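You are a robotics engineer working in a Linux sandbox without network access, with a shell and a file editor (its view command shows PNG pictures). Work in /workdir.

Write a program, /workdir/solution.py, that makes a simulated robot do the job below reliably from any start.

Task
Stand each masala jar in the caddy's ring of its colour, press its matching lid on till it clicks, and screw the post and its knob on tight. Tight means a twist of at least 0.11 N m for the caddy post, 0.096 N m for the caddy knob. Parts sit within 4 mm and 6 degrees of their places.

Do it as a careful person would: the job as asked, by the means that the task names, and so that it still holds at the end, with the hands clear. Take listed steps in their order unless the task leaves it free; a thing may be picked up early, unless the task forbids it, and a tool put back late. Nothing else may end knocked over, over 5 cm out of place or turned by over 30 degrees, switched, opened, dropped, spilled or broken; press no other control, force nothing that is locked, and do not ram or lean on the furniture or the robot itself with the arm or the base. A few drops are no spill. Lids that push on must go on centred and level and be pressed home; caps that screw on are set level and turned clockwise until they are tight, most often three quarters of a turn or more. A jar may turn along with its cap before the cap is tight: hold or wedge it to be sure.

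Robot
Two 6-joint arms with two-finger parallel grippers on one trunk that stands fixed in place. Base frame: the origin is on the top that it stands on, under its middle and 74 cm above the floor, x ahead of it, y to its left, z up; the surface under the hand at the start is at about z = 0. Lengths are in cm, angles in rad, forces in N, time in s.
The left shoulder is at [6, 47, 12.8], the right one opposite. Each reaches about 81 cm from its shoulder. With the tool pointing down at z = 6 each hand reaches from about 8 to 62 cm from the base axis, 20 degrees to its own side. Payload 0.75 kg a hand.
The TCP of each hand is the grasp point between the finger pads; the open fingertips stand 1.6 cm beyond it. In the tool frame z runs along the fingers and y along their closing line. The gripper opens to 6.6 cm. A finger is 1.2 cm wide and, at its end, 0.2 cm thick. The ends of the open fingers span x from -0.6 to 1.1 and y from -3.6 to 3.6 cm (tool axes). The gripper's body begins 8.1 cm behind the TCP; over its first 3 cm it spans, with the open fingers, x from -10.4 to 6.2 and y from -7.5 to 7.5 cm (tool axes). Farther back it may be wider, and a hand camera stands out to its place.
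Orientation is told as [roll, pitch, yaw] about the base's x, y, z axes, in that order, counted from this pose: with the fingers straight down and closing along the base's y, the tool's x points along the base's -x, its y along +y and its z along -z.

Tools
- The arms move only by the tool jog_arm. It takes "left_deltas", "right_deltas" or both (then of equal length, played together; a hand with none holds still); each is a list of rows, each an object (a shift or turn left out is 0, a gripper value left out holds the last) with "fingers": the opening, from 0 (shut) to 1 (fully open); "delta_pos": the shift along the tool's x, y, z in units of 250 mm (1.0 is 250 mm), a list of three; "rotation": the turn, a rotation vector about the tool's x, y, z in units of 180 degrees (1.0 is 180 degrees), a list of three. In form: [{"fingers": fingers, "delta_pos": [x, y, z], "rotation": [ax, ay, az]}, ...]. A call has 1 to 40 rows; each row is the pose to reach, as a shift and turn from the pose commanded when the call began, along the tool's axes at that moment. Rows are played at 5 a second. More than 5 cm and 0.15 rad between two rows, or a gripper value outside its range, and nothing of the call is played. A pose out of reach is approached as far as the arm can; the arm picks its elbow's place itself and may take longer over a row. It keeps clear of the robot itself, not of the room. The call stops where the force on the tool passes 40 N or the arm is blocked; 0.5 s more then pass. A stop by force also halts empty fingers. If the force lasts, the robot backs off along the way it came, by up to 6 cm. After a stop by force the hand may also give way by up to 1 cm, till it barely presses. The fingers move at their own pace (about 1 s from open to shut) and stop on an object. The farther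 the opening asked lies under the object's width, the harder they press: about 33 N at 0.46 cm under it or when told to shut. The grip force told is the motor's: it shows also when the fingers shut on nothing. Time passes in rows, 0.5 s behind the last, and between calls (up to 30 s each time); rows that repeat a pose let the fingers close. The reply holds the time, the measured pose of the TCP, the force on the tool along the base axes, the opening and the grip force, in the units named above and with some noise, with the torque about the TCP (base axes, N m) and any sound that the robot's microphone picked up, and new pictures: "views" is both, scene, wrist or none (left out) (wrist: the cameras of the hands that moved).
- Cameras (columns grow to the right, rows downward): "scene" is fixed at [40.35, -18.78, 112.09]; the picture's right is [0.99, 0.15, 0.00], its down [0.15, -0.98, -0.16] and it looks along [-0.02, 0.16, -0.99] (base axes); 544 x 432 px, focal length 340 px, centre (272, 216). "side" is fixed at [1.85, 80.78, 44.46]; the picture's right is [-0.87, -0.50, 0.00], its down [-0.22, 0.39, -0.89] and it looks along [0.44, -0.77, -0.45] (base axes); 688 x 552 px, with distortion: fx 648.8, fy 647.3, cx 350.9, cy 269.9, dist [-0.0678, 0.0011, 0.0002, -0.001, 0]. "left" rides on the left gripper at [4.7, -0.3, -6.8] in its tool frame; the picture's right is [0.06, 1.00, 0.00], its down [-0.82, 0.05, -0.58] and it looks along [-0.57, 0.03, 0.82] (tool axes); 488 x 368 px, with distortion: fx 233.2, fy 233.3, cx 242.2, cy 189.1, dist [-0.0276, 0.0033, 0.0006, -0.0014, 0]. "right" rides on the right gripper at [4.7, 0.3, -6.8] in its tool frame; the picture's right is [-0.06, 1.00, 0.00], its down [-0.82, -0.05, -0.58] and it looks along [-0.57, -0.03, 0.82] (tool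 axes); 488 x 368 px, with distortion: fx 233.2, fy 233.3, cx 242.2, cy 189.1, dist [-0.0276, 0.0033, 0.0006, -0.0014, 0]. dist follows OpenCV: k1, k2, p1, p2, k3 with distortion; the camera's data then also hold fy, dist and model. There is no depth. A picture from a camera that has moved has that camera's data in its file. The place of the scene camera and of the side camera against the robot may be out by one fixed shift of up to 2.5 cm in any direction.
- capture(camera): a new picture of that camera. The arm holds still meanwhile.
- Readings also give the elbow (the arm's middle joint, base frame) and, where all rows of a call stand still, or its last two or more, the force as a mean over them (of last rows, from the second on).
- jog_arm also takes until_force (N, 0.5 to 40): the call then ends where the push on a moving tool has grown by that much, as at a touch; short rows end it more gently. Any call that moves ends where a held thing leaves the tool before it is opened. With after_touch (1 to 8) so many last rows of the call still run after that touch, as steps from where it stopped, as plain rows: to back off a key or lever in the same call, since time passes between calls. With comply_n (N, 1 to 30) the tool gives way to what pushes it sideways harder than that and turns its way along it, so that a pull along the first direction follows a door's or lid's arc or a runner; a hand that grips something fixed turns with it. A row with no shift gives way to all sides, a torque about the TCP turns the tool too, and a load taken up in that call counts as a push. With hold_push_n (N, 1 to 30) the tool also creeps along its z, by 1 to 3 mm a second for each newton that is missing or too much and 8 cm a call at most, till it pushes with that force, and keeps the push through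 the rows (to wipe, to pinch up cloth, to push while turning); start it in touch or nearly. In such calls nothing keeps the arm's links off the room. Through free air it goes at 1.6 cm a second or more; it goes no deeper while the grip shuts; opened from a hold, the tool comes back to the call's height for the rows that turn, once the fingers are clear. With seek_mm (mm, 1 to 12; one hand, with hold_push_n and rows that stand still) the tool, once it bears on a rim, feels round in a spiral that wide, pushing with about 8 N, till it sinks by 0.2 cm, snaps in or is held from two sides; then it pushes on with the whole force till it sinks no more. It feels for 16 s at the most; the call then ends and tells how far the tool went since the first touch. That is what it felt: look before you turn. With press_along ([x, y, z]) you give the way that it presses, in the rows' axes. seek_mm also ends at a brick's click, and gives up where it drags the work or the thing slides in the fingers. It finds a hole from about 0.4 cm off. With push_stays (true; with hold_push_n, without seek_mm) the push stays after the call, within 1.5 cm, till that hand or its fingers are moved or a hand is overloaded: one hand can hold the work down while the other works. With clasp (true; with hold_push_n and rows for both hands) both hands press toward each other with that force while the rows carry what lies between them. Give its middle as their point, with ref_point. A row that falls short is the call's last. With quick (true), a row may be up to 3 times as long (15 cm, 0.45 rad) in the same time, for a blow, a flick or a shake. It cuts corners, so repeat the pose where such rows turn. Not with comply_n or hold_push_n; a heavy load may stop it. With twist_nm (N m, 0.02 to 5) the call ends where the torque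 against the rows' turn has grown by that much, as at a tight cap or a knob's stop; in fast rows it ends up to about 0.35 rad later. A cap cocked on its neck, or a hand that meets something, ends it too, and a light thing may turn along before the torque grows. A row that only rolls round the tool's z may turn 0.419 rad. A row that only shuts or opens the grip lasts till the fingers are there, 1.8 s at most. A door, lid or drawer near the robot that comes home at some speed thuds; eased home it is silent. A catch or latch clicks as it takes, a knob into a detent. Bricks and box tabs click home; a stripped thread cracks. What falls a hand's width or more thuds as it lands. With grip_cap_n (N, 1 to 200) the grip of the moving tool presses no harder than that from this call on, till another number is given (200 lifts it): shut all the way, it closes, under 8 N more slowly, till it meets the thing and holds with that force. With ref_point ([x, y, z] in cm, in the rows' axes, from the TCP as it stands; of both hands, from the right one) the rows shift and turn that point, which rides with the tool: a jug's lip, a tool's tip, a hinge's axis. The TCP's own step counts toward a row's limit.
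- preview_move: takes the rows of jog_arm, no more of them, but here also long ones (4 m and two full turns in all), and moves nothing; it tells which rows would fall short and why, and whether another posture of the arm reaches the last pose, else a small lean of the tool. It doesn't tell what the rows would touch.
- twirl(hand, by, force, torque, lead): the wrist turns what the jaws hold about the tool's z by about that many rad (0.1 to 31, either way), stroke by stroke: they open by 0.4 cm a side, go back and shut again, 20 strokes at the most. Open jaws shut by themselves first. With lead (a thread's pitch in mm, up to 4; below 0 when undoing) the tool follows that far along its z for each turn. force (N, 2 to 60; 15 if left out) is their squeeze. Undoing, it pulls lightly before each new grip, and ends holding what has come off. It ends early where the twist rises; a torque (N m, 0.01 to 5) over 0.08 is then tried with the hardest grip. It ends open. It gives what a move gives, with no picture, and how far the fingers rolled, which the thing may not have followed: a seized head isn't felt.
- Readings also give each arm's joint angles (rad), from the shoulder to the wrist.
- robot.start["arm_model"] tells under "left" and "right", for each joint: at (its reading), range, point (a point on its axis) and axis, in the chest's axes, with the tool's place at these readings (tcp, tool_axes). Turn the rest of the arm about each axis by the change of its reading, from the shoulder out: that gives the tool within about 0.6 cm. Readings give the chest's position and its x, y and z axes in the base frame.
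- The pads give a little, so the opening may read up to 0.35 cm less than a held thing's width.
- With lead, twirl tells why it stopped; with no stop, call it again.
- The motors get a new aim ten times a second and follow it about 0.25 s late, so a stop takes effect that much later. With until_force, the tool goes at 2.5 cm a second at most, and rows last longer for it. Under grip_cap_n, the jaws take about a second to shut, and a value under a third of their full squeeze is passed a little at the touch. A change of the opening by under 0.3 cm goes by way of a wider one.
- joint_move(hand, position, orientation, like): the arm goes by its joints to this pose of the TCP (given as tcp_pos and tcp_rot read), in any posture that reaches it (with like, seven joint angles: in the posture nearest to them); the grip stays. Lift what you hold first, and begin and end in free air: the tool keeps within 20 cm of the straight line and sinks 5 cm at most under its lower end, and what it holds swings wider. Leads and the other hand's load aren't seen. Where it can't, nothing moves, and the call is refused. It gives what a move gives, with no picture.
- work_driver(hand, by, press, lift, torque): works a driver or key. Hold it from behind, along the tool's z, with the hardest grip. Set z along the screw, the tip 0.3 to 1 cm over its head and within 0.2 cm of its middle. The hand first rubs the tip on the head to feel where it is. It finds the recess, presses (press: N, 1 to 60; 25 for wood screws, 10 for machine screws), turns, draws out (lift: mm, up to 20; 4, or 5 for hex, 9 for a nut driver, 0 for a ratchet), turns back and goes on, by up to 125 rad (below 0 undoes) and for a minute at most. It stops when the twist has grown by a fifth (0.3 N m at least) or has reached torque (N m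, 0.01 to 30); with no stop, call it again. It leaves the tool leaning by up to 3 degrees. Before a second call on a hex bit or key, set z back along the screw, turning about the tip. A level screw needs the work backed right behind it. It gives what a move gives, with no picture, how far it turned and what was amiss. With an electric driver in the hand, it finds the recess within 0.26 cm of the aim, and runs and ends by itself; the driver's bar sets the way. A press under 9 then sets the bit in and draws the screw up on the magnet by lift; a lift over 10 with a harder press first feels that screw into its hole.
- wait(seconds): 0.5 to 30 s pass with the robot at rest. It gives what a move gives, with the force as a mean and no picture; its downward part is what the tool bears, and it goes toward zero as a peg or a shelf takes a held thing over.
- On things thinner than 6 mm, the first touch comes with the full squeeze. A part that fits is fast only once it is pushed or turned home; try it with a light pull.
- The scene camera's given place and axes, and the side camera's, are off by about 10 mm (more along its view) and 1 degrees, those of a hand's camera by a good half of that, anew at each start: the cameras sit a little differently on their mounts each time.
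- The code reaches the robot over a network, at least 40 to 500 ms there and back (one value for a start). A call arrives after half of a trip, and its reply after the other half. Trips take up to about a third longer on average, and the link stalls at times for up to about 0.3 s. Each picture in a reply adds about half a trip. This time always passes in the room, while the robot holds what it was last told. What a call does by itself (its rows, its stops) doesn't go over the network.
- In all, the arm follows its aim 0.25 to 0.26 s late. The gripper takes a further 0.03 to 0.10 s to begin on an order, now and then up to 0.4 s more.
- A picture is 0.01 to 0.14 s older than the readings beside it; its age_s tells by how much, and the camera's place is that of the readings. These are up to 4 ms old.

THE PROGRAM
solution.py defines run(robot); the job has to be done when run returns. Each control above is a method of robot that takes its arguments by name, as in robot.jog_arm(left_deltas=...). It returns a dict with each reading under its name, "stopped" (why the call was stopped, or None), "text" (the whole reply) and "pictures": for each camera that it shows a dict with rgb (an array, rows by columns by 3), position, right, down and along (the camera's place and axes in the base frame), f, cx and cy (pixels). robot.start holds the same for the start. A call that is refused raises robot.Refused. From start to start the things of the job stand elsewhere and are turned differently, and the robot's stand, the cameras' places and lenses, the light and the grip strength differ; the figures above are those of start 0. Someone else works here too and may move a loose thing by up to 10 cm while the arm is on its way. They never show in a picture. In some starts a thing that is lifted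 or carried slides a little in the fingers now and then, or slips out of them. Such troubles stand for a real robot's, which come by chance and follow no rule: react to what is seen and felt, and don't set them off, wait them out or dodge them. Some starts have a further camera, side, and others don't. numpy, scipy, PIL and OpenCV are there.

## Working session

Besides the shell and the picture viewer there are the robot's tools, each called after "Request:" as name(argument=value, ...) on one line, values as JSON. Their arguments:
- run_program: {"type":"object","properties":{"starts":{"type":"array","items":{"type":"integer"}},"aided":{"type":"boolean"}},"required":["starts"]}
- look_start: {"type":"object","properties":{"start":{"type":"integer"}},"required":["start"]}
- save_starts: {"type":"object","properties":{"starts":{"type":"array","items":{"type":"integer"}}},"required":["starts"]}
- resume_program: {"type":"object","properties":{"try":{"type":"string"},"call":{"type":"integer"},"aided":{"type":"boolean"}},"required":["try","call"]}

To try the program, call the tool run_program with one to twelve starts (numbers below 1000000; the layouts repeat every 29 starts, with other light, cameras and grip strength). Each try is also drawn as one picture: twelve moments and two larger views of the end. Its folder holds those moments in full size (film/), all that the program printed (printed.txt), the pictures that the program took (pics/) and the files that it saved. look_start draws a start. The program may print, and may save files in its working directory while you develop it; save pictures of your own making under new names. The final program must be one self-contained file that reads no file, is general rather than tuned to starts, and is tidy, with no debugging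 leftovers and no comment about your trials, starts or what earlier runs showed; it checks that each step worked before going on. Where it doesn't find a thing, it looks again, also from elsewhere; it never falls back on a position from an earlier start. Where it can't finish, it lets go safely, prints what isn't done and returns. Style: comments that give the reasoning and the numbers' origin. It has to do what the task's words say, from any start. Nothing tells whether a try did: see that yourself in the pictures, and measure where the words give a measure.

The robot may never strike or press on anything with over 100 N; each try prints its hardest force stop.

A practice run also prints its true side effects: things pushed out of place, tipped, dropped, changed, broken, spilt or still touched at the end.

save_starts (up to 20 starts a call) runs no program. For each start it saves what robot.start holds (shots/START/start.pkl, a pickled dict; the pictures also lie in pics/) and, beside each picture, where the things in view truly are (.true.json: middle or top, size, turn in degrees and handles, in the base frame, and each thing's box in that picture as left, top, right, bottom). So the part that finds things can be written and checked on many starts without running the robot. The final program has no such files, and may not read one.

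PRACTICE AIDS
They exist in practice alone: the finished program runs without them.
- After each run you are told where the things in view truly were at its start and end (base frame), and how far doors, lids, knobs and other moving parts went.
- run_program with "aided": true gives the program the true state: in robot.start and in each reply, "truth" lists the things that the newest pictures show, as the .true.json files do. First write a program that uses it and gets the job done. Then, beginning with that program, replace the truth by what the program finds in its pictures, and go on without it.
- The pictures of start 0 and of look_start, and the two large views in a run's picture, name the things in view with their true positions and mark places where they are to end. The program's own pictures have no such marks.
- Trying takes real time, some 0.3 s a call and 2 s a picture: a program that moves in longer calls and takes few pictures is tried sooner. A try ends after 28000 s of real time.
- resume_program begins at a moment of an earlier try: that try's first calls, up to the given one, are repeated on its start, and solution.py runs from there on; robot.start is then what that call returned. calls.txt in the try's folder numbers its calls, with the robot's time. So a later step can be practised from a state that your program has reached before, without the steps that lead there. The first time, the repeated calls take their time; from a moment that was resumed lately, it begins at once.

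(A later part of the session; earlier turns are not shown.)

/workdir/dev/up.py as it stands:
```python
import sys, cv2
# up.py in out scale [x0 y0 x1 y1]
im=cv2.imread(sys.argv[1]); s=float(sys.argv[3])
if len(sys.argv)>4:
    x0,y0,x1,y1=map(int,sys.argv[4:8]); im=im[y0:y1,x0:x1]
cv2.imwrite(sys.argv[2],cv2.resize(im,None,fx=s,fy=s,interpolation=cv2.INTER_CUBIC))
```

View /workdir/tmp/a.png

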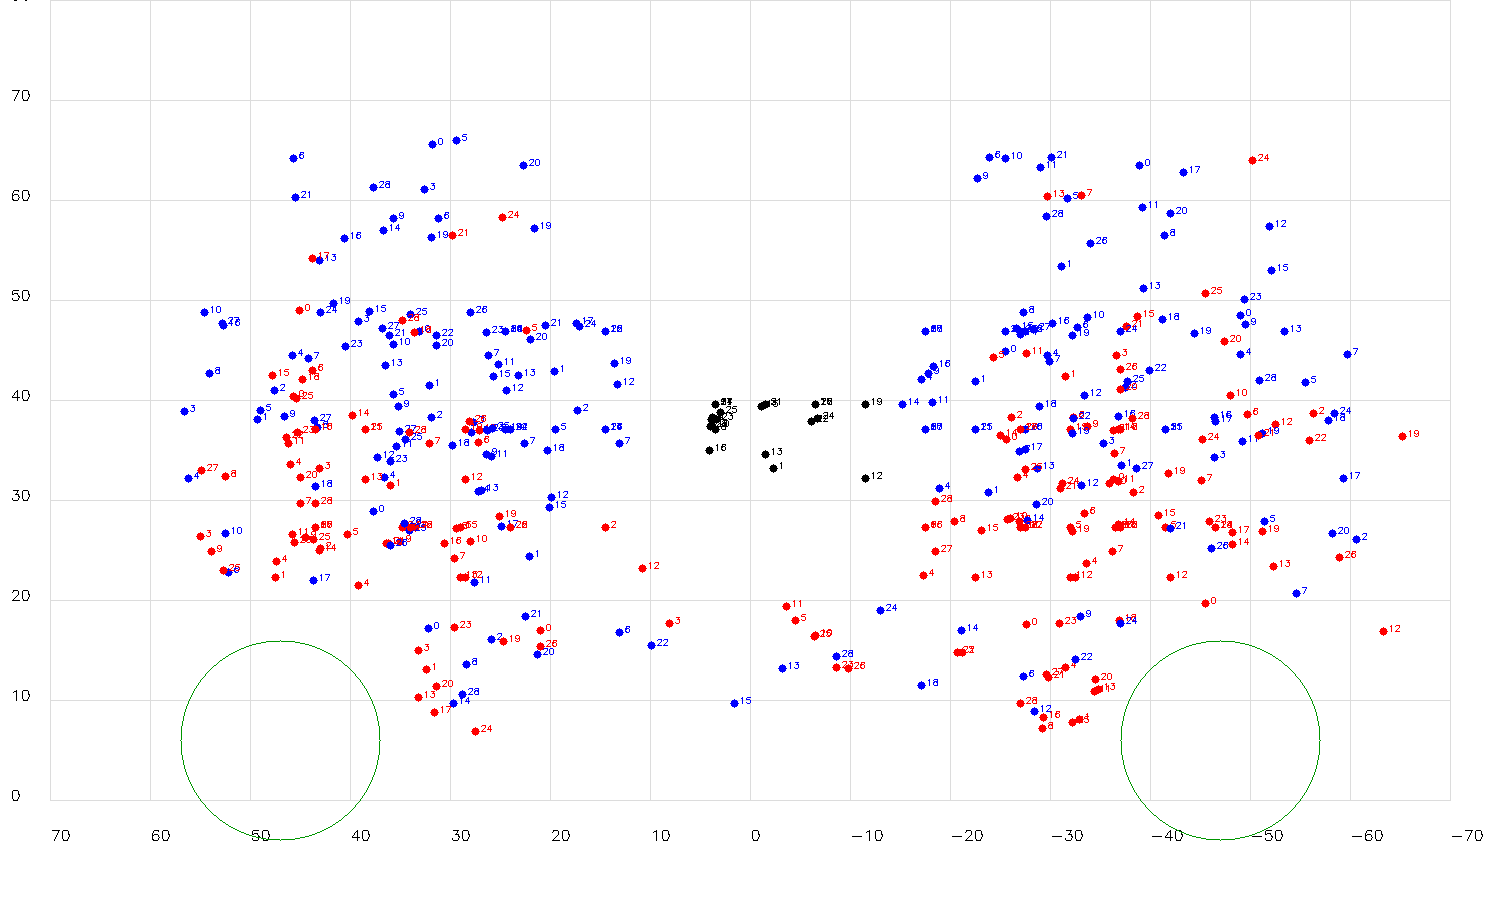

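```bash
cd /workdir; cat > solution.py <<'E'
import os, sys, time, pickle
import numpy as np
from scipy.spatial.transform import Rotation as Rot
R0=np.diag([-1.,1,-1])
def pose(r,h):
    return np.array(r[h+'_tcp_pos']), Rot.from_euler('xyz',r[h+'_tcp_rot']).as_matrix()@R0
def run(robot):
    print(os.getcwd(), os.path.exists('/workdir/dev/up.py'), os.cpu_count(), [m for m in dir(robot) if not m.startswith('_')])
    r=robot.start
    log=[]
    def row(d,rv=(0,0,0),**k): return dict(delta_pos=[float(x)/25 for x in d],rotation=[float(x)/np.pi for x in rv],**k)
    t=time.time()
    r=robot.wait(seconds=1); print(r['text'], time.time()-t)
    for ax in range(3):
        for sg in (1,-1):
            for i in range(6):
                d=np.zeros(3); d[ax]=0.2*sg
                t=time.time()
                r=robot.jog_arm(left_deltas=[row(d)])
                print(ax,sg,r['t'],r['left_tcp_pos'],r['left_tcp_rot'],r['left_force'],r['left_joint angles'],'%.2f'%(time.time()-t))
    print(r['text'])
    t=time.time()
    r=robot.jog_arm(left_deltas=[row((0,0,1)),row((0,0,2)),row((0,0,2)),row((0,0,2))],views='wrist'); print(r['text'],time.time()-t, r.keys())
    t=time.time()
    r=robot.capture(camera='left'); print(r['text'],time.time()-t, r.keys())
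    t=time.time()
    r=robot.capture(camera='scene'); print(r['text'],time.time()-t)
    t=time.time()
    r=robot.capture(camera='side'); print(r['text'],time.time()-t)
    r=robot.preview_move(left_deltas=[row((0,0,-10)),row((0,30,-30)),row((-60,30,0))]); print(r)
    r=robot.jog_arm(left_deltas=[row((0,0,0),fingers=0)],views='wrist'); print(r['text'])
    r=robot.jog_arm(left_deltas=[row((0,0,0),fingers=.25)],views='wrist'); print(r['text'])
    r=robot.jog_arm(left_deltas=[row((0,0,0),fingers=.5)],views='wrist'); print(r['text'])
    print(r.get('truth'))
    open('hello.txt','w').write('x')
E
```

```text
(no output)
```

Request:
run_program(starts=[0], aided=true)

```text
start 0: the program ran to its end; ended at 46 s after 45 calls; force stops 0; side effects: none; picture: runs/003_start0/film.png
truly, at the start (base frame, cm): spice caddy middle [38.1, 3.8, 1.5], turned -89.0 degrees; masala jar middle [37.1, -17.5, 3.6], turned -90.0 degrees; masala jar middle [46.9, 33.1, 3.6], turned -50.0 degrees; masala jar middle [17.2, 32.2, 3.2], turned -63.0 degrees; masala jar middle [63.5, -38.9, 3.2], turned 54.0 degrees; masala jar middle [65.6, 31.8, 3.2], turned -177.0 degrees; masala jar middle [48.5, -49.0, 3.2], turned 138.0 degrees; masala jar middle [28.9, 37.7, 3.6], turned -28.0 degrees; masala jar middle [44.9, -25.5, 3.6], turned 73.0 degrees; masala jar lid middle [17.0, 21.0, 1.5], turned 1.0 degrees; masala jar lid middle [32.1, -36.3, 1.9], turned 77.0 degrees; masala jar lid middle [19.7, -45.5, 1.5], turned 85.0 degrees; masala jar lid middle [49.0, 45.1, 1.9], turned 18.0 degrees; masala jar lid middle [17.6, -27.6, 1.5], turned -98.0 degrees; masala jar lid middle [40.4, 45.7, 1.9], turned 92.0 degrees; masala jar lid middle [36.1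, -25.6, 1.9], turned -10.0 degrees
truly, at the end (base frame, cm): spice caddy middle [38.1, 3.8, 1.5], turned -89.0 degrees; masala jar middle [37.1, -17.5, 3.6], turned -90.0 degrees; masala jar middle [46.9, 33.1, 3.6], turned -50.0 degrees; masala jar middle [17.2, 32.2, 3.2], turned -63.0 degrees; masala jar middle [63.5, -38.9, 3.2], turned 54.0 degrees; masala jar middle [65.6, 31.8, 3.2], turned -177.0 degrees; masala jar middle [48.5, -49.0, 3.2], turned 138.0 degrees; masala jar middle [28.9, 37.7, 3.6], turned -28.0 degrees; masala jar middle [44.9, -25.5, 3.6], turned 73.0 degrees; masala jar lid middle [17.0, 21.0, 1.5], turned 1.0 degrees; masala jar lid middle [32.1, -36.3, 1.9], turned 77.0 degrees; masala jar lid middle [19.7, -45.5, 1.5], turned 85.0 degrees; masala jar lid middle [49.0, 45.1, 1.9], turned 18.0 degrees; masala jar lid middle [17.6, -27.6, 1.5], turned -98.0 degrees; masala jar lid middle [40.4, 45.7, 1.9], turned 92.0 degrees; masala jar lid middle [36.1, -25.6, 1.9], turned -10.0 degrees
ght_force: [0.2, 1.3, 0.2]
right_mean force: [0.0, 0.3, 0.3]
right_ft_torque: [-0.01, -0.02, -0.01]
right_width: 6.6
right_grip_force: 0.0
right_joint angles: [0.913, 0.33, 0.0, 1.077, 0.003, 1.747, 0.908]
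right_elbow: [15.38, -34.66, 39.36]
left joints allow a turn about the tool's z of: [3.84, -2.094]
chest position: [-0.0, 0.01, 12.8]
chest axes: [[1.0, 0.0, 0.0], [0.0, 1.0, 0.0], [0.0, 0.0, 1.0]]
[{'name': 'spice caddy', 'centre': [38.1, 3.8, 1.5], 'size': [25.0, 25.0, 3.0], 'yaw': -89.0, 'tilt': 0, 'foot_top_z': [0.0, 3.0]}, {'name': 'masala jar', 'centre': [37.1, -17.5, 3.6], 'size': [5.7, 5.7, 6.4], 'yaw': -90.0, 'tilt': 0, 'foot_top_z': [0.4, 6.8]}, {'name': 'masala jar', 'centre': [46.9, 33.1, 3.6], 'size': [5.7, 5.7, 6.4], 'yaw': -50.0, 'tilt': 0, 'foot_top_z': [0.4, 6.8]}, {'name': 'masala jar', 'centre': [17.2, 32.2, 3.2], 'size': [5.7, 5.7, 6.4], 'yaw': -63.0, 'tilt': 0, 'foot_top_z': [0.0, 6.4]}, {'name': 'masala jar', 'centre': [63.5, -38.9, 3.2], 'size': [5.7, 5.7, 6.4], 'yaw': 54.0, 'tilt': 0, 'foot_top_z': [0.0, 6.4]}, {'name': 'masala jar', 'centre': [65.6, 31.8, 3.2], 'size': [5.7, 5.7, 6.4], 'yaw': -177.0, 'tilt': 0, 'foot_top_z': [0.0, 6.4]}, {'name': 'masala jar', 'centre': [48.5, -49.0, 3.2], 'size': [5.7, 5.7, 6.4], 'yaw': 138.0, 'tilt': 0, 'foot_top_z': [0.0, 6.4]}, {'name': 'masala jar', 'centre': [28.9, 37.7, 3.6], 'size': [5.7, 5.7, 6.4], 'yaw': -28.0, 'tilt': 0, 'foot_top_z': [0.4, 6.8]}, {'name': 'masala jar', 'centre': [44.9, -25.5, 3.6], 'size': [5.7, 5.7, 6.4], 'yaw': 73.0, 'tilt': 0, 'foot_top_z': [0.4, 6.8]}, {'name': 'masala jar lid', 'centre': [17.0, 21.0, 1.5], 'size': [6.4, 6.4, 3.0], 'yaw': 1.0, 'tilt': 0, 'foot_top_z': [0.0, 3.0]}, {'name': 'masala jar lid', 'centre': [32.1, -36.3, 1.9], 'size': [6.4, 6.4, 3.0], 'yaw': 77.0, 'tilt': 0, 'foot_top_z': [0.4, 3.4]}, {'name': 'masala jar lid', 'centre': [19.7, -45.5, 1.5], 'size': [6.4, 6.4, 3.0], 'yaw': 85.0, 'tilt': 0, 'foot_top_z': [0.0, 3.0]}, {'name': 'masala jar lid', 'centre': [49.0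, 45.1, 1.9], 'size': [6.4, 6.4, 3.0], 'yaw': 18.0, 'tilt': 0, 'foot_top_z': [0.4, 3.4]}, {'name': 'masala jar lid', 'centre': [17.6, -27.6, 1.5], 'size': [6.4, 6.4, 3.0], 'yaw': -98.0, 'tilt': 0, 'foot_top_z': [0.0, 3.0]}, {'name': 'masala jar lid', 'centre': [40.4, 45.7, 1.9], 'size': [6.4, 6.4, 3.0], 'yaw': 92.0, 'tilt': 0, 'foot_top_z': [0.4, 3.4]}, {'name': 'masala jar lid', 'centre': [36.1, -25.6, 1.9], 'size': [6.4, 6.4, 3.0], 'yaw': -10.0, 'tilt': 0, 'foot_top_z': [0.4, 3.4]}]
```

```bash
cd /workdir; ls -R runs/003_start0; cut -c1-260 runs/003_start0/printed.txt | grep -v '^right_\|^chest' | head -190; head -5 runs/003_start0/calls.txt
```

```text
runs/003_start0:
calls.txt
film
film.png
hello.txt
pics
printed.txt
solution.py

runs/003_start0/film:
00_0s.png
01_6s.png
02_12s.png
03_12s.png
04_18s.png
05_24s.png
06_30s.png
07_36s.png
08_40s.png
09_40s.png
10_46s.png
11_46s.png

runs/003_start0/pics:
000_left.json
000_left.png
000_right.json
000_right.png
000_scene.json
000_scene.png
000_side.json
000_side.png
044_left.json
044_left.png
045_left.json
045_left.png
046_scene.json
046_scene.png
047_side.json
047_side.png
049_left.json
049_left.png
050_left.json
050_left.png
051_left.json
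051_left.png
/workdir/runs/003_start0 True 2 ['Refused', 'start']
t: 1.7
left_tcp_pos: [32.8, 12.93, 21.43]
left_tcp_rot: [0.014, 0.01, -0.005]
left_force: [0.9, -0.7, 0.0]
left_mean force: [0.51, -0.45, -0.01]
left_ft_torque: [-0.03, -0.05, 0.01]
left_width: 6.62
left_grip_force: 0.0
left_joint angles: [0.904, 0.269, 0.0, 1.26, 0.0, 1.63, 0.899]
left_elbow: [14.56, 36.48, 40.36]
0 1 2.7 [32.78, 12.93, 21.35] [0.016, 0.01, -0.003] [2.1, -3.0, 2.5] [0.906, 0.269, 0.0, 1.262, 0.0, 1.628, 0.901] 0.92
0 1 3.6 [32.6, 12.84, 21.29] [0.016, 0.012, -0.003] [2.4, -3.5, 2.1] [0.909, 0.269, 0.0, 1.264, 0.0, 1.628, 0.904] 0.96
0 1 4.6 [32.45, 12.77, 21.23] [0.017, 0.012, -0.005] [3.0, -3.5, 1.1] [0.913, 0.269, 0.0, 1.267, 0.0, 1.628, 0.908] 0.95
0 1 5.6 [32.32, 12.81, 21.02] [0.022, 0.016, -0.003] [4.1, -5.2, 1.7] [0.915, 0.269, 0.0, 1.272, 0.0, 1.627, 0.909] 0.97
0 1 6.6 [32.1, 12.73, 20.87] [0.024, 0.019, -0.005] [4.4, -6.3, 1.9] [0.92, 0.269, 0.0, 1.279, 0.0, 1.625, 0.915] 1.98
0 1 7.7 [31.9, 12.77, 20.86] [0.024, 0.017, -0.005] [4.4, -6.2, 1.9] [0.923, 0.262, 0.0, 1.29, 0.0, 1.621, 0.916] 1.23
0 -1 8.6 [31.89, 12.78, 20.86] [0.024, 0.017, -0.005] [0.0, 1.2, -1.2] [0.923, 0.262, 0.0, 1.29, 0.0, 1.62, 0.916] 1.06
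0 -1 9.6 [31.95, 12.74, 21.0] [0.021, 0.016, -0.005] [-1.1, 2.4, -2.2] [0.923, 0.262, 0.0, 1.286, 0.0, 1.62, 0.916] 1.10
0 -1 10.6 [32.13, 12.87, 21.02] [0.021, 0.016, -0.005] [-2.1, 2.9, -1.9] [0.918, 0.26, 0.0, 1.286, 0.0, 1.62, 0.913] 1.14
0 -1 11.6 [32.26, 12.91, 21.14] [0.017, 0.012, -0.004] [-2.8, 3.6, -2.7] [0.915, 0.26, 0.0, 1.281, 0.0, 1.621, 0.909] 1.07
0 -1 12.6 [32.43, 12.95, 21.31] [0.014, 0.01, -0.003] [-3.2, 3.6, -2.5] [0.911, 0.26, 0.0, 1.276, 0.0, 1.623, 0.906] 1.80
0 -1 13.6 [32.65, 13.06, 21.55] [0.01, 0.009, -0.004] [-3.1, 4.5, -2.7] [0.906, 0.26, 0.0, 1.267, 0.0, 1.627, 0.901] 1.03
1 1 14.6 [32.74, 13.08, 21.54] [0.01, 0.009, -0.004] [-0.2, 0.1, 0.3] [0.902, 0.262, 0.0, 1.267, 0.0, 1.628, 0.899] 0.99
1 1 15.6 [32.81, 13.16, 21.51] [0.012, 0.009, -0.004] [2.1, -2.4, 1.7] [0.901, 0.262, 0.0, 1.269, 0.0, 1.628, 0.895] 1.19
1 1 16.6 [32.86, 13.37, 21.29] [0.017, 0.014, -0.004] [2.9, -3.7, 2.8] [0.897, 0.262, 0.0, 1.276, 0.0, 1.627, 0.892] 1.08
1 1 17.6 [32.87, 13.55, 20.99] [0.023, 0.017, -0.006] [3.2, -4.2, 1.3] [0.894, 0.26, 0.0, 1.286, 0.0, 1.623, 0.888] 0.99
1 1 18.6 [32.83, 13.77, 20.91] [0.023, 0.019, -0.006] [4.9, -6.0, 2.2] [0.892, 0.255, 0.0, 1.299, 0.0, 1.618, 0.885] 1.56
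1 1 19.6 [32.89, 13.92, 20.89] [0.023, 0.019, -0.006] [4.4, -5.9, 2.2] [0.888, 0.251, 0.0, 1.302, 0.0, 1.618, 0.883] 1.01
1 -1 20.6 [32.88, 13.93, 20.9] [0.023, 0.019, -0.006] [2.2, -2.1, -0.3] [0.888, 0.251, 0.0, 1.304, 0.0, 1.618, 0.883] 1.01
1 -1 21.6 [32.91, 13.88, 21.12] [0.021, 0.016, -0.005] [-1.1, 1.3, -1.7] [0.888, 0.251, 0.0, 1.297, 0.0, 1.621, 0.883] 1.03
1 -1 22.6 [32.85, 13.73, 21.31] [0.017, 0.014, -0.005] [-2.9, 2.9, -2.6] [0.892, 0.251, 0.0, 1.29, 0.0, 1.623, 0.885] 0.90
1 -1 23.6 [32.78, 13.51, 21.53] [0.012, 0.01, -0.005] [-4.1, 3.2, -1.9] [0.895, 0.251, 0.0, 1.283, 0.0, 1.625, 0.89] 1.03
1 -1 24.6 [32.8, 13.36, 21.68] [0.011, 0.009, -0.005] [-4.1, 5.4, -3.3] [0.899, 0.255, 0.0, 1.272, 0.0, 1.63, 0.892] 1.73
1 -1 25.6 [32.82, 13.18, 21.63] [0.011, 0.009, -0.005] [-3.4, 5.1, -2.2] [0.901, 0.26, 0.0, 1.267, 0.0, 1.63, 0.894] 0.96
2 1 26.6 [32.84, 13.15, 21.55] [0.012, 0.009, -0.005] [-2.7, 1.7, -0.7] [0.901, 0.262, 0.0, 1.265, 0.0, 1.63, 0.895] 1.05
2 1 27.5 [32.94, 13.0, 21.51] [0.005, 0.004, -0.006] [0.7, -0.3, 1.8] [0.901, 0.262, 0.0, 1.265, 0.0, 1.621, 0.895] 1.01
2 1 28.5 [32.96, 12.99, 21.33] [0.005, 0.004, -0.004] [1.4, -0.1, 2.1] [0.901, 0.264, 0.0, 1.272, 0.0, 1.614, 0.895] 0.99
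2 1 29.5 [32.92, 13.0, 21.18] [0.007, 0.005, -0.004] [0.0, -1.3, 2.0] [0.901, 0.264, 0.0, 1.278, 0.0, 1.609, 0.895] 0.92
2 1 30.6 [32.93, 12.99, 20.97] [0.007, 0.005, -0.004] [0.8, -1.9, 2.4] [0.901, 0.264, 0.0, 1.283, 0.0, 1.604, 0.895] 1.65
2 1 31.5 [32.92, 12.98, 20.63] [0.007, 0.005, -0.004] [1.9, -1.2, 2.9] [0.901, 0.264, 0.0, 1.295, 0.0, 1.592, 0.895] 1.20
2 -1 32.5 [32.89, 13.01, 20.6] [0.008, 0.007, -0.003] [-2.4, 3.1, -1.5] [0.901, 0.264, 0.0, 1.295, 0.0, 1.593, 0.897] 1.20
2 -1 33.5 [32.79, 13.03, 20.68] [0.012, 0.009, -0.004] [-3.0, 4.2, -2.7] [0.902, 0.264, 0.0, 1.292, 0.0, 1.602, 0.897] 0.94
2 -1 34.5 [32.76, 13.05, 20.71] [0.014, 0.01, -0.003] [-2.2, 4.4, -3.1] [0.902, 0.264, 0.0, 1.292, 0.0, 1.604, 0.897] 0.99
2 -1 35.5 [32.76, 13.07, 20.84] [0.014, 0.01, -0.003] [-3.5, 3.7, -2.9] [0.902, 0.264, 0.0, 1.286, 0.0, 1.609, 0.897] 0.96
2 -1 36.5 [32.78, 13.06, 21.16] [0.012, 0.01, -0.005] [-3.6, 3.9, -2.4] [0.902, 0.264, 0.0, 1.278, 0.0, 1.618, 0.897] 1.32
2 -1 37.5 [32.74, 13.07, 21.34] [0.014, 0.011, -0.005] [-2.8, 4.0, -1.7] [0.902, 0.264, 0.0, 1.271, 0.0, 1.625, 0.897] 0.84
t: 37.5
left_tcp_pos: [32.74, 13.07, 21.34]
left_tcp_rot: [0.014, 0.011, -0.005]
left_force: [-2.8, 4.0, -1.7]
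left_ft_torque: [-0.11, -0.08, 0.03]
left_width: 6.62
left_grip_force: 0.1
left_joint angles: [0.902, 0.264, 0.0, 1.271, 0.0, 1.625, 0.897]
left_elbow: [14.48, 36.26, 40.14]
left joints allow a turn about the tool's z of: [3.84, -2.094]
t: 39.1
left_tcp_pos: [32.84, 12.98, 19.61]
left_tcp_rot: [0.011, 0.009, -0.003]
left_force: [1.9, -2.5, 2.1]
left_mean force: [1.91, -2.08, 1.57]
left_ft_torque: [0.12, 0.08, -0.01]
left_width: 6.62
left_grip_force: 0.0
left_joint angles: [0.902, 0.265, 0.0, 1.326, 0.0, 1.564, 0.897]
left_elbow: [14.48, 36.26, 40.14]
left joints allow a turn about the tool's z of: [3.84, -2.094]
taken 1.1023781299591064 dict_keys(['stopped', 'text', 'taken', 'truth', 'pictures'])
taken 1.087392807006836
taken 1.7032685279846191
{'stopped': None, 'text': 'left hand would fall short: row 2, 3 (row 2: joint 5 at its end (1 is at the shoulder); short by 18.2 cm and 0.0 rad; no clear posture reaches the last pose from here)', 'left hand would fall short': 'row 2, 3 (row 2: joint 5 at its 
t: 42.6
left_tcp_pos: [32.83, 13.0, 19.44]
left_tcp_rot: [0.011, 0.009, -0.003]
left_force: [2.1, -2.2, 2.2]
left_mean force: [1.87, -2.5, 1.94]
left_ft_torque: [0.1, 0.02, 0.01]
left_width: 0.01
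left_grip_force: 25.7
left_joint angles: [0.902, 0.265, 0.0, 1.33, 0.0, 1.56, 0.897]
left_elbow: [14.48, 36.26, 40.14]
left joints allow a turn about the tool's z of: [3.84, -2.094]
t: 44.1
left_tcp_pos: [32.83, 13.0, 19.43]
left_tcp_rot: [0.011, 0.009, -0.003]
left_force: [2.1, -2.2, 2.1]
left_mean force: [1.85, -2.49, 1.54]
left_ft_torque: [0.12, 0.08, 0.01]
left_width: 1.6
left_grip_force: 0.0
left_joint angles: [0.902, 0.265, 0.0, 1.332, 0.0, 1.559, 0.897]
left_elbow: [14.48, 36.26, 40.14]
left joints allow a turn about the tool's z of: [3.84, -2.094]
t: 45.5
left_tcp_pos: [32.83, 13.0, 19.41]
left_tcp_rot: [0.011, 0.009, -0.003]
left_force: [1.9, -2.7, 1.0]
left_mean force: [2.17, -2.75, 1.92]
left_ft_torque: [0.11, 0.04, -0.04]
left_width: 3.33
left_grip_force: 0.1
left_joint angles: [0.902, 0.265, 0.0, 1.332, 0.0, 1.559, 0.897]
left_elbow: [14.48, 36.26, 40.14]
left joints allow a turn about the tool's z of: [3.84, -2.094]
[{'name': 'spice caddy', 'centre': [38.1, 3.8, 1.5], 'size': [25.0, 25.0, 3.0], 'yaw': -89.0, 'tilt': 0, 'foot_top_z': [0.0, 3.0]}, {'name': 'masala jar', 'centre': [37.1, -17.5, 3.6], 'size': [5.7, 5.7, 6.4], 'yaw': -90.0, 'tilt': 0, 'foot_top_z': [0.4, 6.8]}
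1 1.7 s wait
2 2.7 s jog_arm
3 3.6 s jog_arm
4 4.6 s jog_arm
5 5.6 s jog_arm
```

```bash
cd /workdir; grep 'would fall' runs/003_start0/printed.txt; python3 - <<'E'
import cv2, numpy as np
ims=[cv2.imread(f'runs/003_start0/pics/{n}_left.png') for n in ('045','049','050','051')]
cv2.imwrite('tmp/a.png',cv2.resize(np.vstack([np.hstack(ims[:2]),np.hstack(ims[2:])]),None,fx=1.5,fy=1.5,interpolation=cv2.INTER_CUBIC))
E
cat runs/003_start0/pics/051_left.json; which gcc g++ cc; python3 -c "import mujoco" ; python3 -c "import matplotlib"; python3 -c "import numba"
```

```text
{'stopped': None, 'text': 'left hand would fall short: row 2, 3 (row 2: joint 5 at its end (1 is at the shoulder); short by 18.2 cm and 0.0 rad; no clear posture reaches the last pose from here)', 'left hand would fall short': 'row 2, 3 (row 2: joint 5 at its end (1 is at the shoulder); short by 18.2 cm and 0.0 rad; no clear posture reaches the last pose from here)', 'truth': [{'name': 'spice caddy', 'centre': [38.1, 3.8, 1.5], 'size': [25.0, 25.0, 3.0], 'yaw': -89.0, 'tilt': 0, 'foot_top_z': [0.0, 3.0]}, {'name': 'masala jar', 'centre': [37.1, -17.5, 3.6], 'size': [5.7, 5.7, 6.4], 'yaw': -90.0, 'tilt': 0, 'foot_top_z': [0.4, 6.8]}, {'name': 'masala jar', 'centre': [46.9, 33.1, 3.6], 'size': [5.7, 5.7, 6.4], 'yaw': -50.0, 'tilt': 0, 'foot_top_z': [0.4, 6.8]}, {'name': 'masala jar', 'centre': [17.2, 32.2, 3.2], 'size': [5.7, 5.7, 6.4], 'yaw': -63.0, 'tilt': 0, 'foot_top_z': [0.0, 6.4]}, {'name': 'masala jar', 'centre': [63.5, -38.9, 3.2], 'size': [5.7, 5.7, 6.4], 'yaw': 54.0, 'tilt': 0, 'foot_top_z': [0.0, 6.4]}, {'name': 'masala jar', 'centre': [65.6, 31.8, 3.2], 'size': [5.7, 5.7, 6.4], 'yaw': -177.0, 'tilt': 0, 'foot_top_z': [0.0, 6.4]}, {'name': 'masala jar', 'centre': [48.5, -49.0, 3.2], 'size': [5.7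, 5.7, 6.4], 'yaw': 138.0, 'tilt': 0, 'foot_top_z': [0.0, 6.4]}, {'name': 'masala jar', 'centre': [28.9, 37.7, 3.6], 'size': [5.7, 5.7, 6.4], 'yaw': -28.0, 'tilt': 0, 'foot_top_z': [0.4, 6.8]}, {'name': 'masala jar', 'centre': [44.9, -25.5, 3.6], 'size': [5.7, 5.7, 6.4], 'yaw': 73.0, 'tilt': 0, 'foot_top_z': [0.4, 6.8]}, {'name': 'masala jar lid', 'centre': [17.0, 21.0, 1.5], 'size': [6.4, 6.4, 3.0], 'yaw': 1.0, 'tilt': 0, 'foot_top_z': [0.0, 3.0]}, {'name': 'masala jar lid', 'centre': [32.1, -36.3, 1.9], 'size': [6.4, 6.4, 3.0], 'yaw': 77.0, 'tilt': 0, 'foot_top_z': [0.4, 3.4]}, {'name': 'masala jar lid', 'centre': [19.7, -45.5, 1.5], 'size': [6.4, 6.4, 3.0], 'yaw': 85.0, 'tilt': 0, 'foot_top_z': [0.0, 3.0]}, {'name': 'masala jar lid', 'centre': [49.0, 45.1, 1.9], 'size': [6.4, 6.4, 3.0], 'yaw': 18.0, 'tilt': 0, 'foot_top_z': [0.4, 3.4]}, {'name': 'masala jar lid', 'centre': [17.6, -27.6, 1.5], 'size': [6.4, 6.4, 3.0], 'yaw': -98.0, 'tilt': 0, 'foot_top_z': [0.0, 3.0]}, {'name': 'masala jar lid', 'centre': [40.4, 45.7, 1.9], 'size': [6.4, 6.4, 3.0], 'yaw': 92.0, 'tilt': 0, 'foot_top_z': [0.4, 3.4]}, {'name': 'masala jar lid', 'centre': [36.1, -25.6, 1.9], 'size': [6.4, 6.4, 3.0], 'yaw': -10.0, 'tilt': 0, 'foot_top_z': [0.4, 3.4]}], 'pictures': {}}
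{"position": [28.3, 12.62, 26.31], "right": [-0.0564, 0.9984, 0.0089], "down": [0.8221, 0.0414, 0.568], "along": [0.5666, 0.0393, -0.8231], "f": 233.2, "cx": 242.2, "cy": 189.1, "fy": 233.3, "dist": [-0.0276, 0.0033, 0.0006, -0.0014, 0], "model": "radial", "age_s": 0.026}which: no gcc in (/usr/local/sbin:/usr/local/bin:/usr/sbin:/usr/bin:/sbin:/bin)
which: no g++ in (/usr/local/sbin:/usr/local/bin:/usr/sbin:/usr/bin:/sbin:/bin)
which: no cc in (/usr/local/sbin:/usr/local/bin:/usr/sbin:/usr/bin:/sbin:/bin)
Traceback (most recent call last):
  File "<string>", line 1, in <module>
    import matplotlib
ModuleNotFoundError: No module named 'matplotlib'
Traceback (most recent call last):
  File "<string>", line 1, in <module>
    import numba
ModuleNotFoundError: No module named 'numba'
```

View /workdir/tmp/a.png

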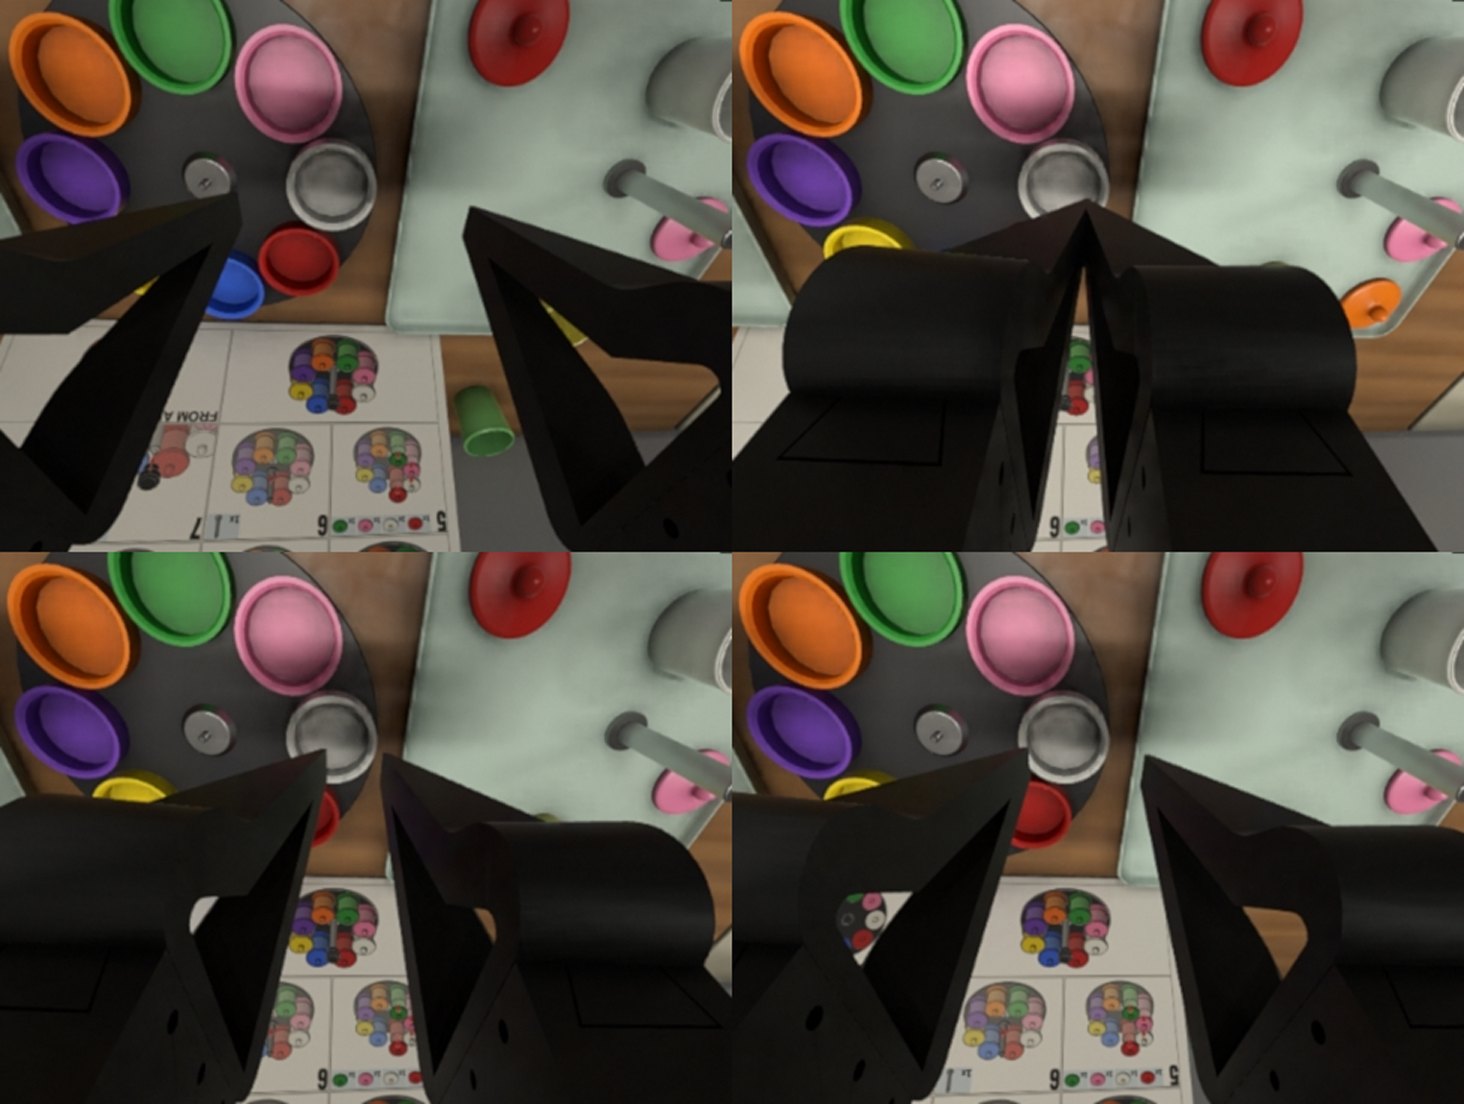

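View /workdir/runs/003_start0/film.png

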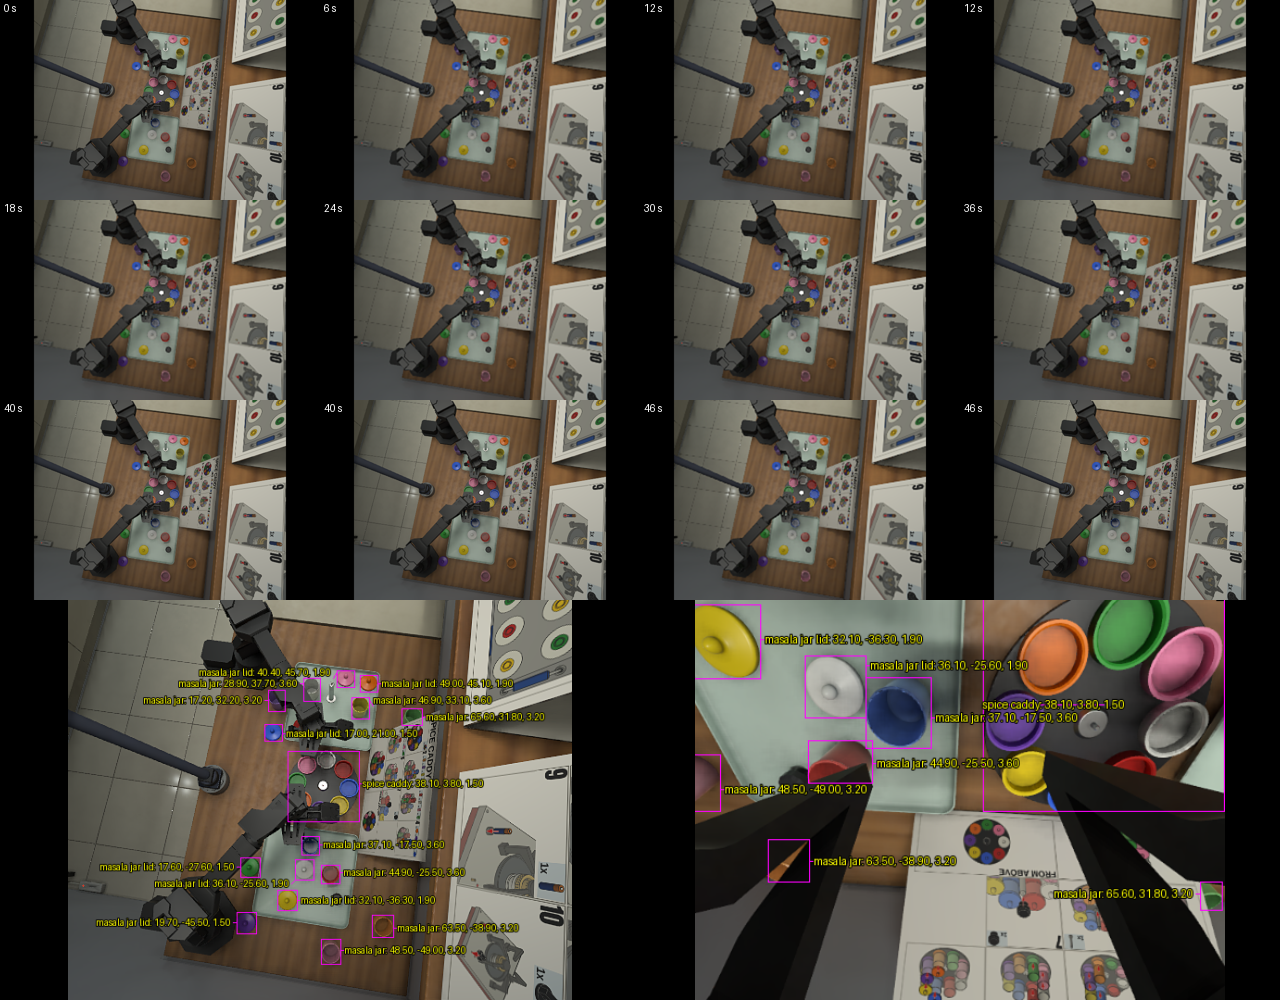

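```bash
cd /workdir; cat > dev/lib0.py <<'E'
import os, sys, time, pickle, json
import numpy as np
from scipy.spatial.transform import Rotation as Rot
np.set_printoptions(precision=3,suppress=True,linewidth=200)
R0=np.diag([-1.,1,-1])
def rv(v): return Rot.from_rotvec(np.array(v,float)).as_matrix()
def vr(R): return Rot.from_matrix(R).as_rotvec()
def Rz(a): return rv([0,0,a])
def Ry(a): return rv([0,a,0])
def Rx(a): return rv([a,0,0])
def pose(r,h):
    return np.array(r[h+'_tcp_pos']), Rot.from_euler('xyz',r[h+'_tcp_rot']).as_matrix()@R0
def orient(yaw,lean=0.): return Rz(yaw)@Ry(-lean)@R0
SH={'left':np.array([6,47,12.8]),'right':np.array([6,-47,12.8])}
L1,L2,L3,OFF=30.59,30.0,19.97,0.1958
def fk(h,q):
    s=-1 if h=='left' else 1
    R=Rz(s*q[0]); p=SH[h]+R@Ry(q[1]+OFF)@[0,0,L1]
    R=R@Ry(q[1]+q[2]); p=p+R@[0,0,L2]
    R=R@Rz(s*q[3])@Ry(q[4])@Rz(s*q[5])
    return p+R@[0,0,L3],R
def ik(h,p,R):
    s=-1 if h=='left' else 1
    w=p-R[:,2]*L3-SH[h]
    az=np.arctan2(w[1],w[0]); r=np.hypot(w[0],w[1]); d=np.linalg.norm(w)
    c=(d*d-L1*L1-L2*L2)/(2*L1*L2)
    if abs(c)>1: return None
    e=np.arccos(c)
    a=np.arctan2(r,w[2])-np.arctan2(L2*np.sin(e),L1+L2*np.cos(e))
    M=(Rz(az)@Ry(a+e)).T@R
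    return np.array([s*az,a-OFF,e+OFF,s*np.arctan2(M[1,2],M[0,2]),np.arccos(np.clip(M[2,2],-1,1)),s*np.arctan2(M[2,1],-M[2,0])])
def joints(r,h): return np.array(r[h+'_joint angles'])[[0,1,3,4,5,6]]
class Bot:
    def __init__(s,robot):
        s.robot=robot; s.r=robot.start; s.log=[]; s.cmd={h:pose(s.r,h) for h in SH}; s.n=0
    def rec(s,r,tag):
        if 't' in r: s.r=r
        e={k:v for k,v in r.items() if k not in('truth',)}; e['tag']=tag; e['cmd']=dict(s.cmd); e['truth']=r.get('truth')
        s.log.append(e); return r
    def rows(s,h,path,fingers=None,step=4.5,turn=0.14):
        p0,Rc=s.cmd[h]; out=[]; pa,Ra=p0,Rc
        for pb,Rb in path:
            w=vr(Ra.T@Rb); n=int(max(1,np.ceil(max(np.linalg.norm(pb-pa)/step,np.linalg.norm(w)/turn))))
            for i in range(1,n+1):
                p=pa+(pb-pa)*i/n; R=Ra@rv(w*i/n)
                d=dict(delta_pos=[float(x) for x in Rc.T@(p-p0)/25],rotation=[float(x) for x in vr(Rc.T@R)/np.pi])
                if fingers is not None: d['fingers']=float(fingers)
                out.append(d)
            pa,Ra=pb,Rb
        return out
    def go(s,h,path,fingers=None,hold=0,step=4.5,tag='',**k):
        path=[(np.array(p,float),R) for p,R in path]
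        rows=s.rows(h,path,fingers,step); rows+=[rows[-1]]*hold
        t=time.time(); t0=s.r['t']
        r=s.robot.jog_arm(**{h+'_deltas':rows},**k)
        s.cmd[h]=path[-1]; s.rec(r,tag)
        p,R=pose(r,h)
        print(h,tag,len(rows),'rows %.1fs sim %.1fs real'%(r['t']-t0,time.time()-t),'err',p-path[-1][0],np.degrees(vr(R@path[-1][1].T)),'F',r[h+'_force'],'w',r[h+'_width'],r['stopped'],flush=True)
        return r
    def save(s): pickle.dump(s.log,open('log.pkl','wb'))
def az(h,p): return np.arctan2(p[1]-SH[h][1],p[0]-SH[h][0])
E
cat > solution.py <<'E'
import sys; sys.path.insert(0,'/workdir/dev')
from lib0 import *
def run(robot):
    b=Bot(robot); b.rec(robot.start,'start')
    c=np.array([t['centre'] for t in robot.start['truth'] if 'caddy' in t['name']][0]); c[2]=0
    def park(h):
        s=1 if h=='left' else -1
        p=np.array([32,47*s,24.]); b.go(h,[(p,orient(az(h,p)))],tag='park')
    park('left'); park('right')
    b.rec(robot.capture(camera='scene'),'scene'); b.rec(robot.capture(camera='side'),'side')
    for h in ('left','right'):
        a=az(h,c); u=np.array([np.cos(a),np.sin(a),0]); v=np.array([-u[1],u[0],0]); z=np.array([0,0,1.])
        for du,dv,dz,yaw,lean in [(-10,0,24,0,0),(-8,0,16,0,0),(-4,0,10,0,0),(-4,-4,16,.8,0),(0,-4,16,1.5,0),(-4,4,16,-.8,0),(0,4,16,-1.5,0),(-8,0,16,0,0),(-10,0,20,0,.25),(-14,0,16,0,.5),(0,0,18,0,.25),(-4,0,12,0,.5),(4,0,14,0,.5),(-3,0,20,0,-.0),(-10,0,24,0,-.3),(-8,0,16,0,0)]:
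            p=c+du*u+dv*v+dz*z; R=orient(a+yaw,lean)
            if ik(h,p,R) is None: print('unreach',du,dv,dz); continue
            b.go(h,[(p,R)],hold=2,views='wrist',tag='cal')
        p=c-10*u+24*z; b.go(h,[(p,orient(a))]); park(h)
    b.save()
E
python3 - <<'E'
import sys; sys.path.insert(0,'/workdir/dev')
from lib0 import *
for s in range(3):
  st=pickle.load(open(f'shots/{s}/start.pkl','rb'))
  for h in SH:
    p,R=pose(st,h); q=joints(st,h); p2,R2=fk(h,q)
    print(p-p2,vr(R@R2.T),q-ik(h,p,R))
E
```

```text
[ 0.007 -0.015 -0.001] [ 0.    -0.001 -0.   ] [-0.    -0.     0.001  0.001  0.    -0.   ]
[ 0.01   0.033 -0.031] [-0.    -0.001 -0.   ] [-0.001 -0.001 -0.     0.001  0.001 -0.001]
[ 0.03   0.004 -0.082] [ 0.002 -0.     0.002] [ 0.    -0.001 -0.001  0.001  0.001 -0.002]
[0.034 0.024 0.016] [-0.001 -0.001 -0.001] [-0.001 -0.001  0.003  0.001 -0.001 -0.001]
[ 0.024 -0.036 -0.029] [-0.001  0.     0.002] [ 0.    -0.001  0.001 -0.001  0.001 -0.002]
[-0.     0.04   0.029] [ 0.001 -0.002  0.001] [-0.001  0.     0.001  0.001  0.001  0.001]
```

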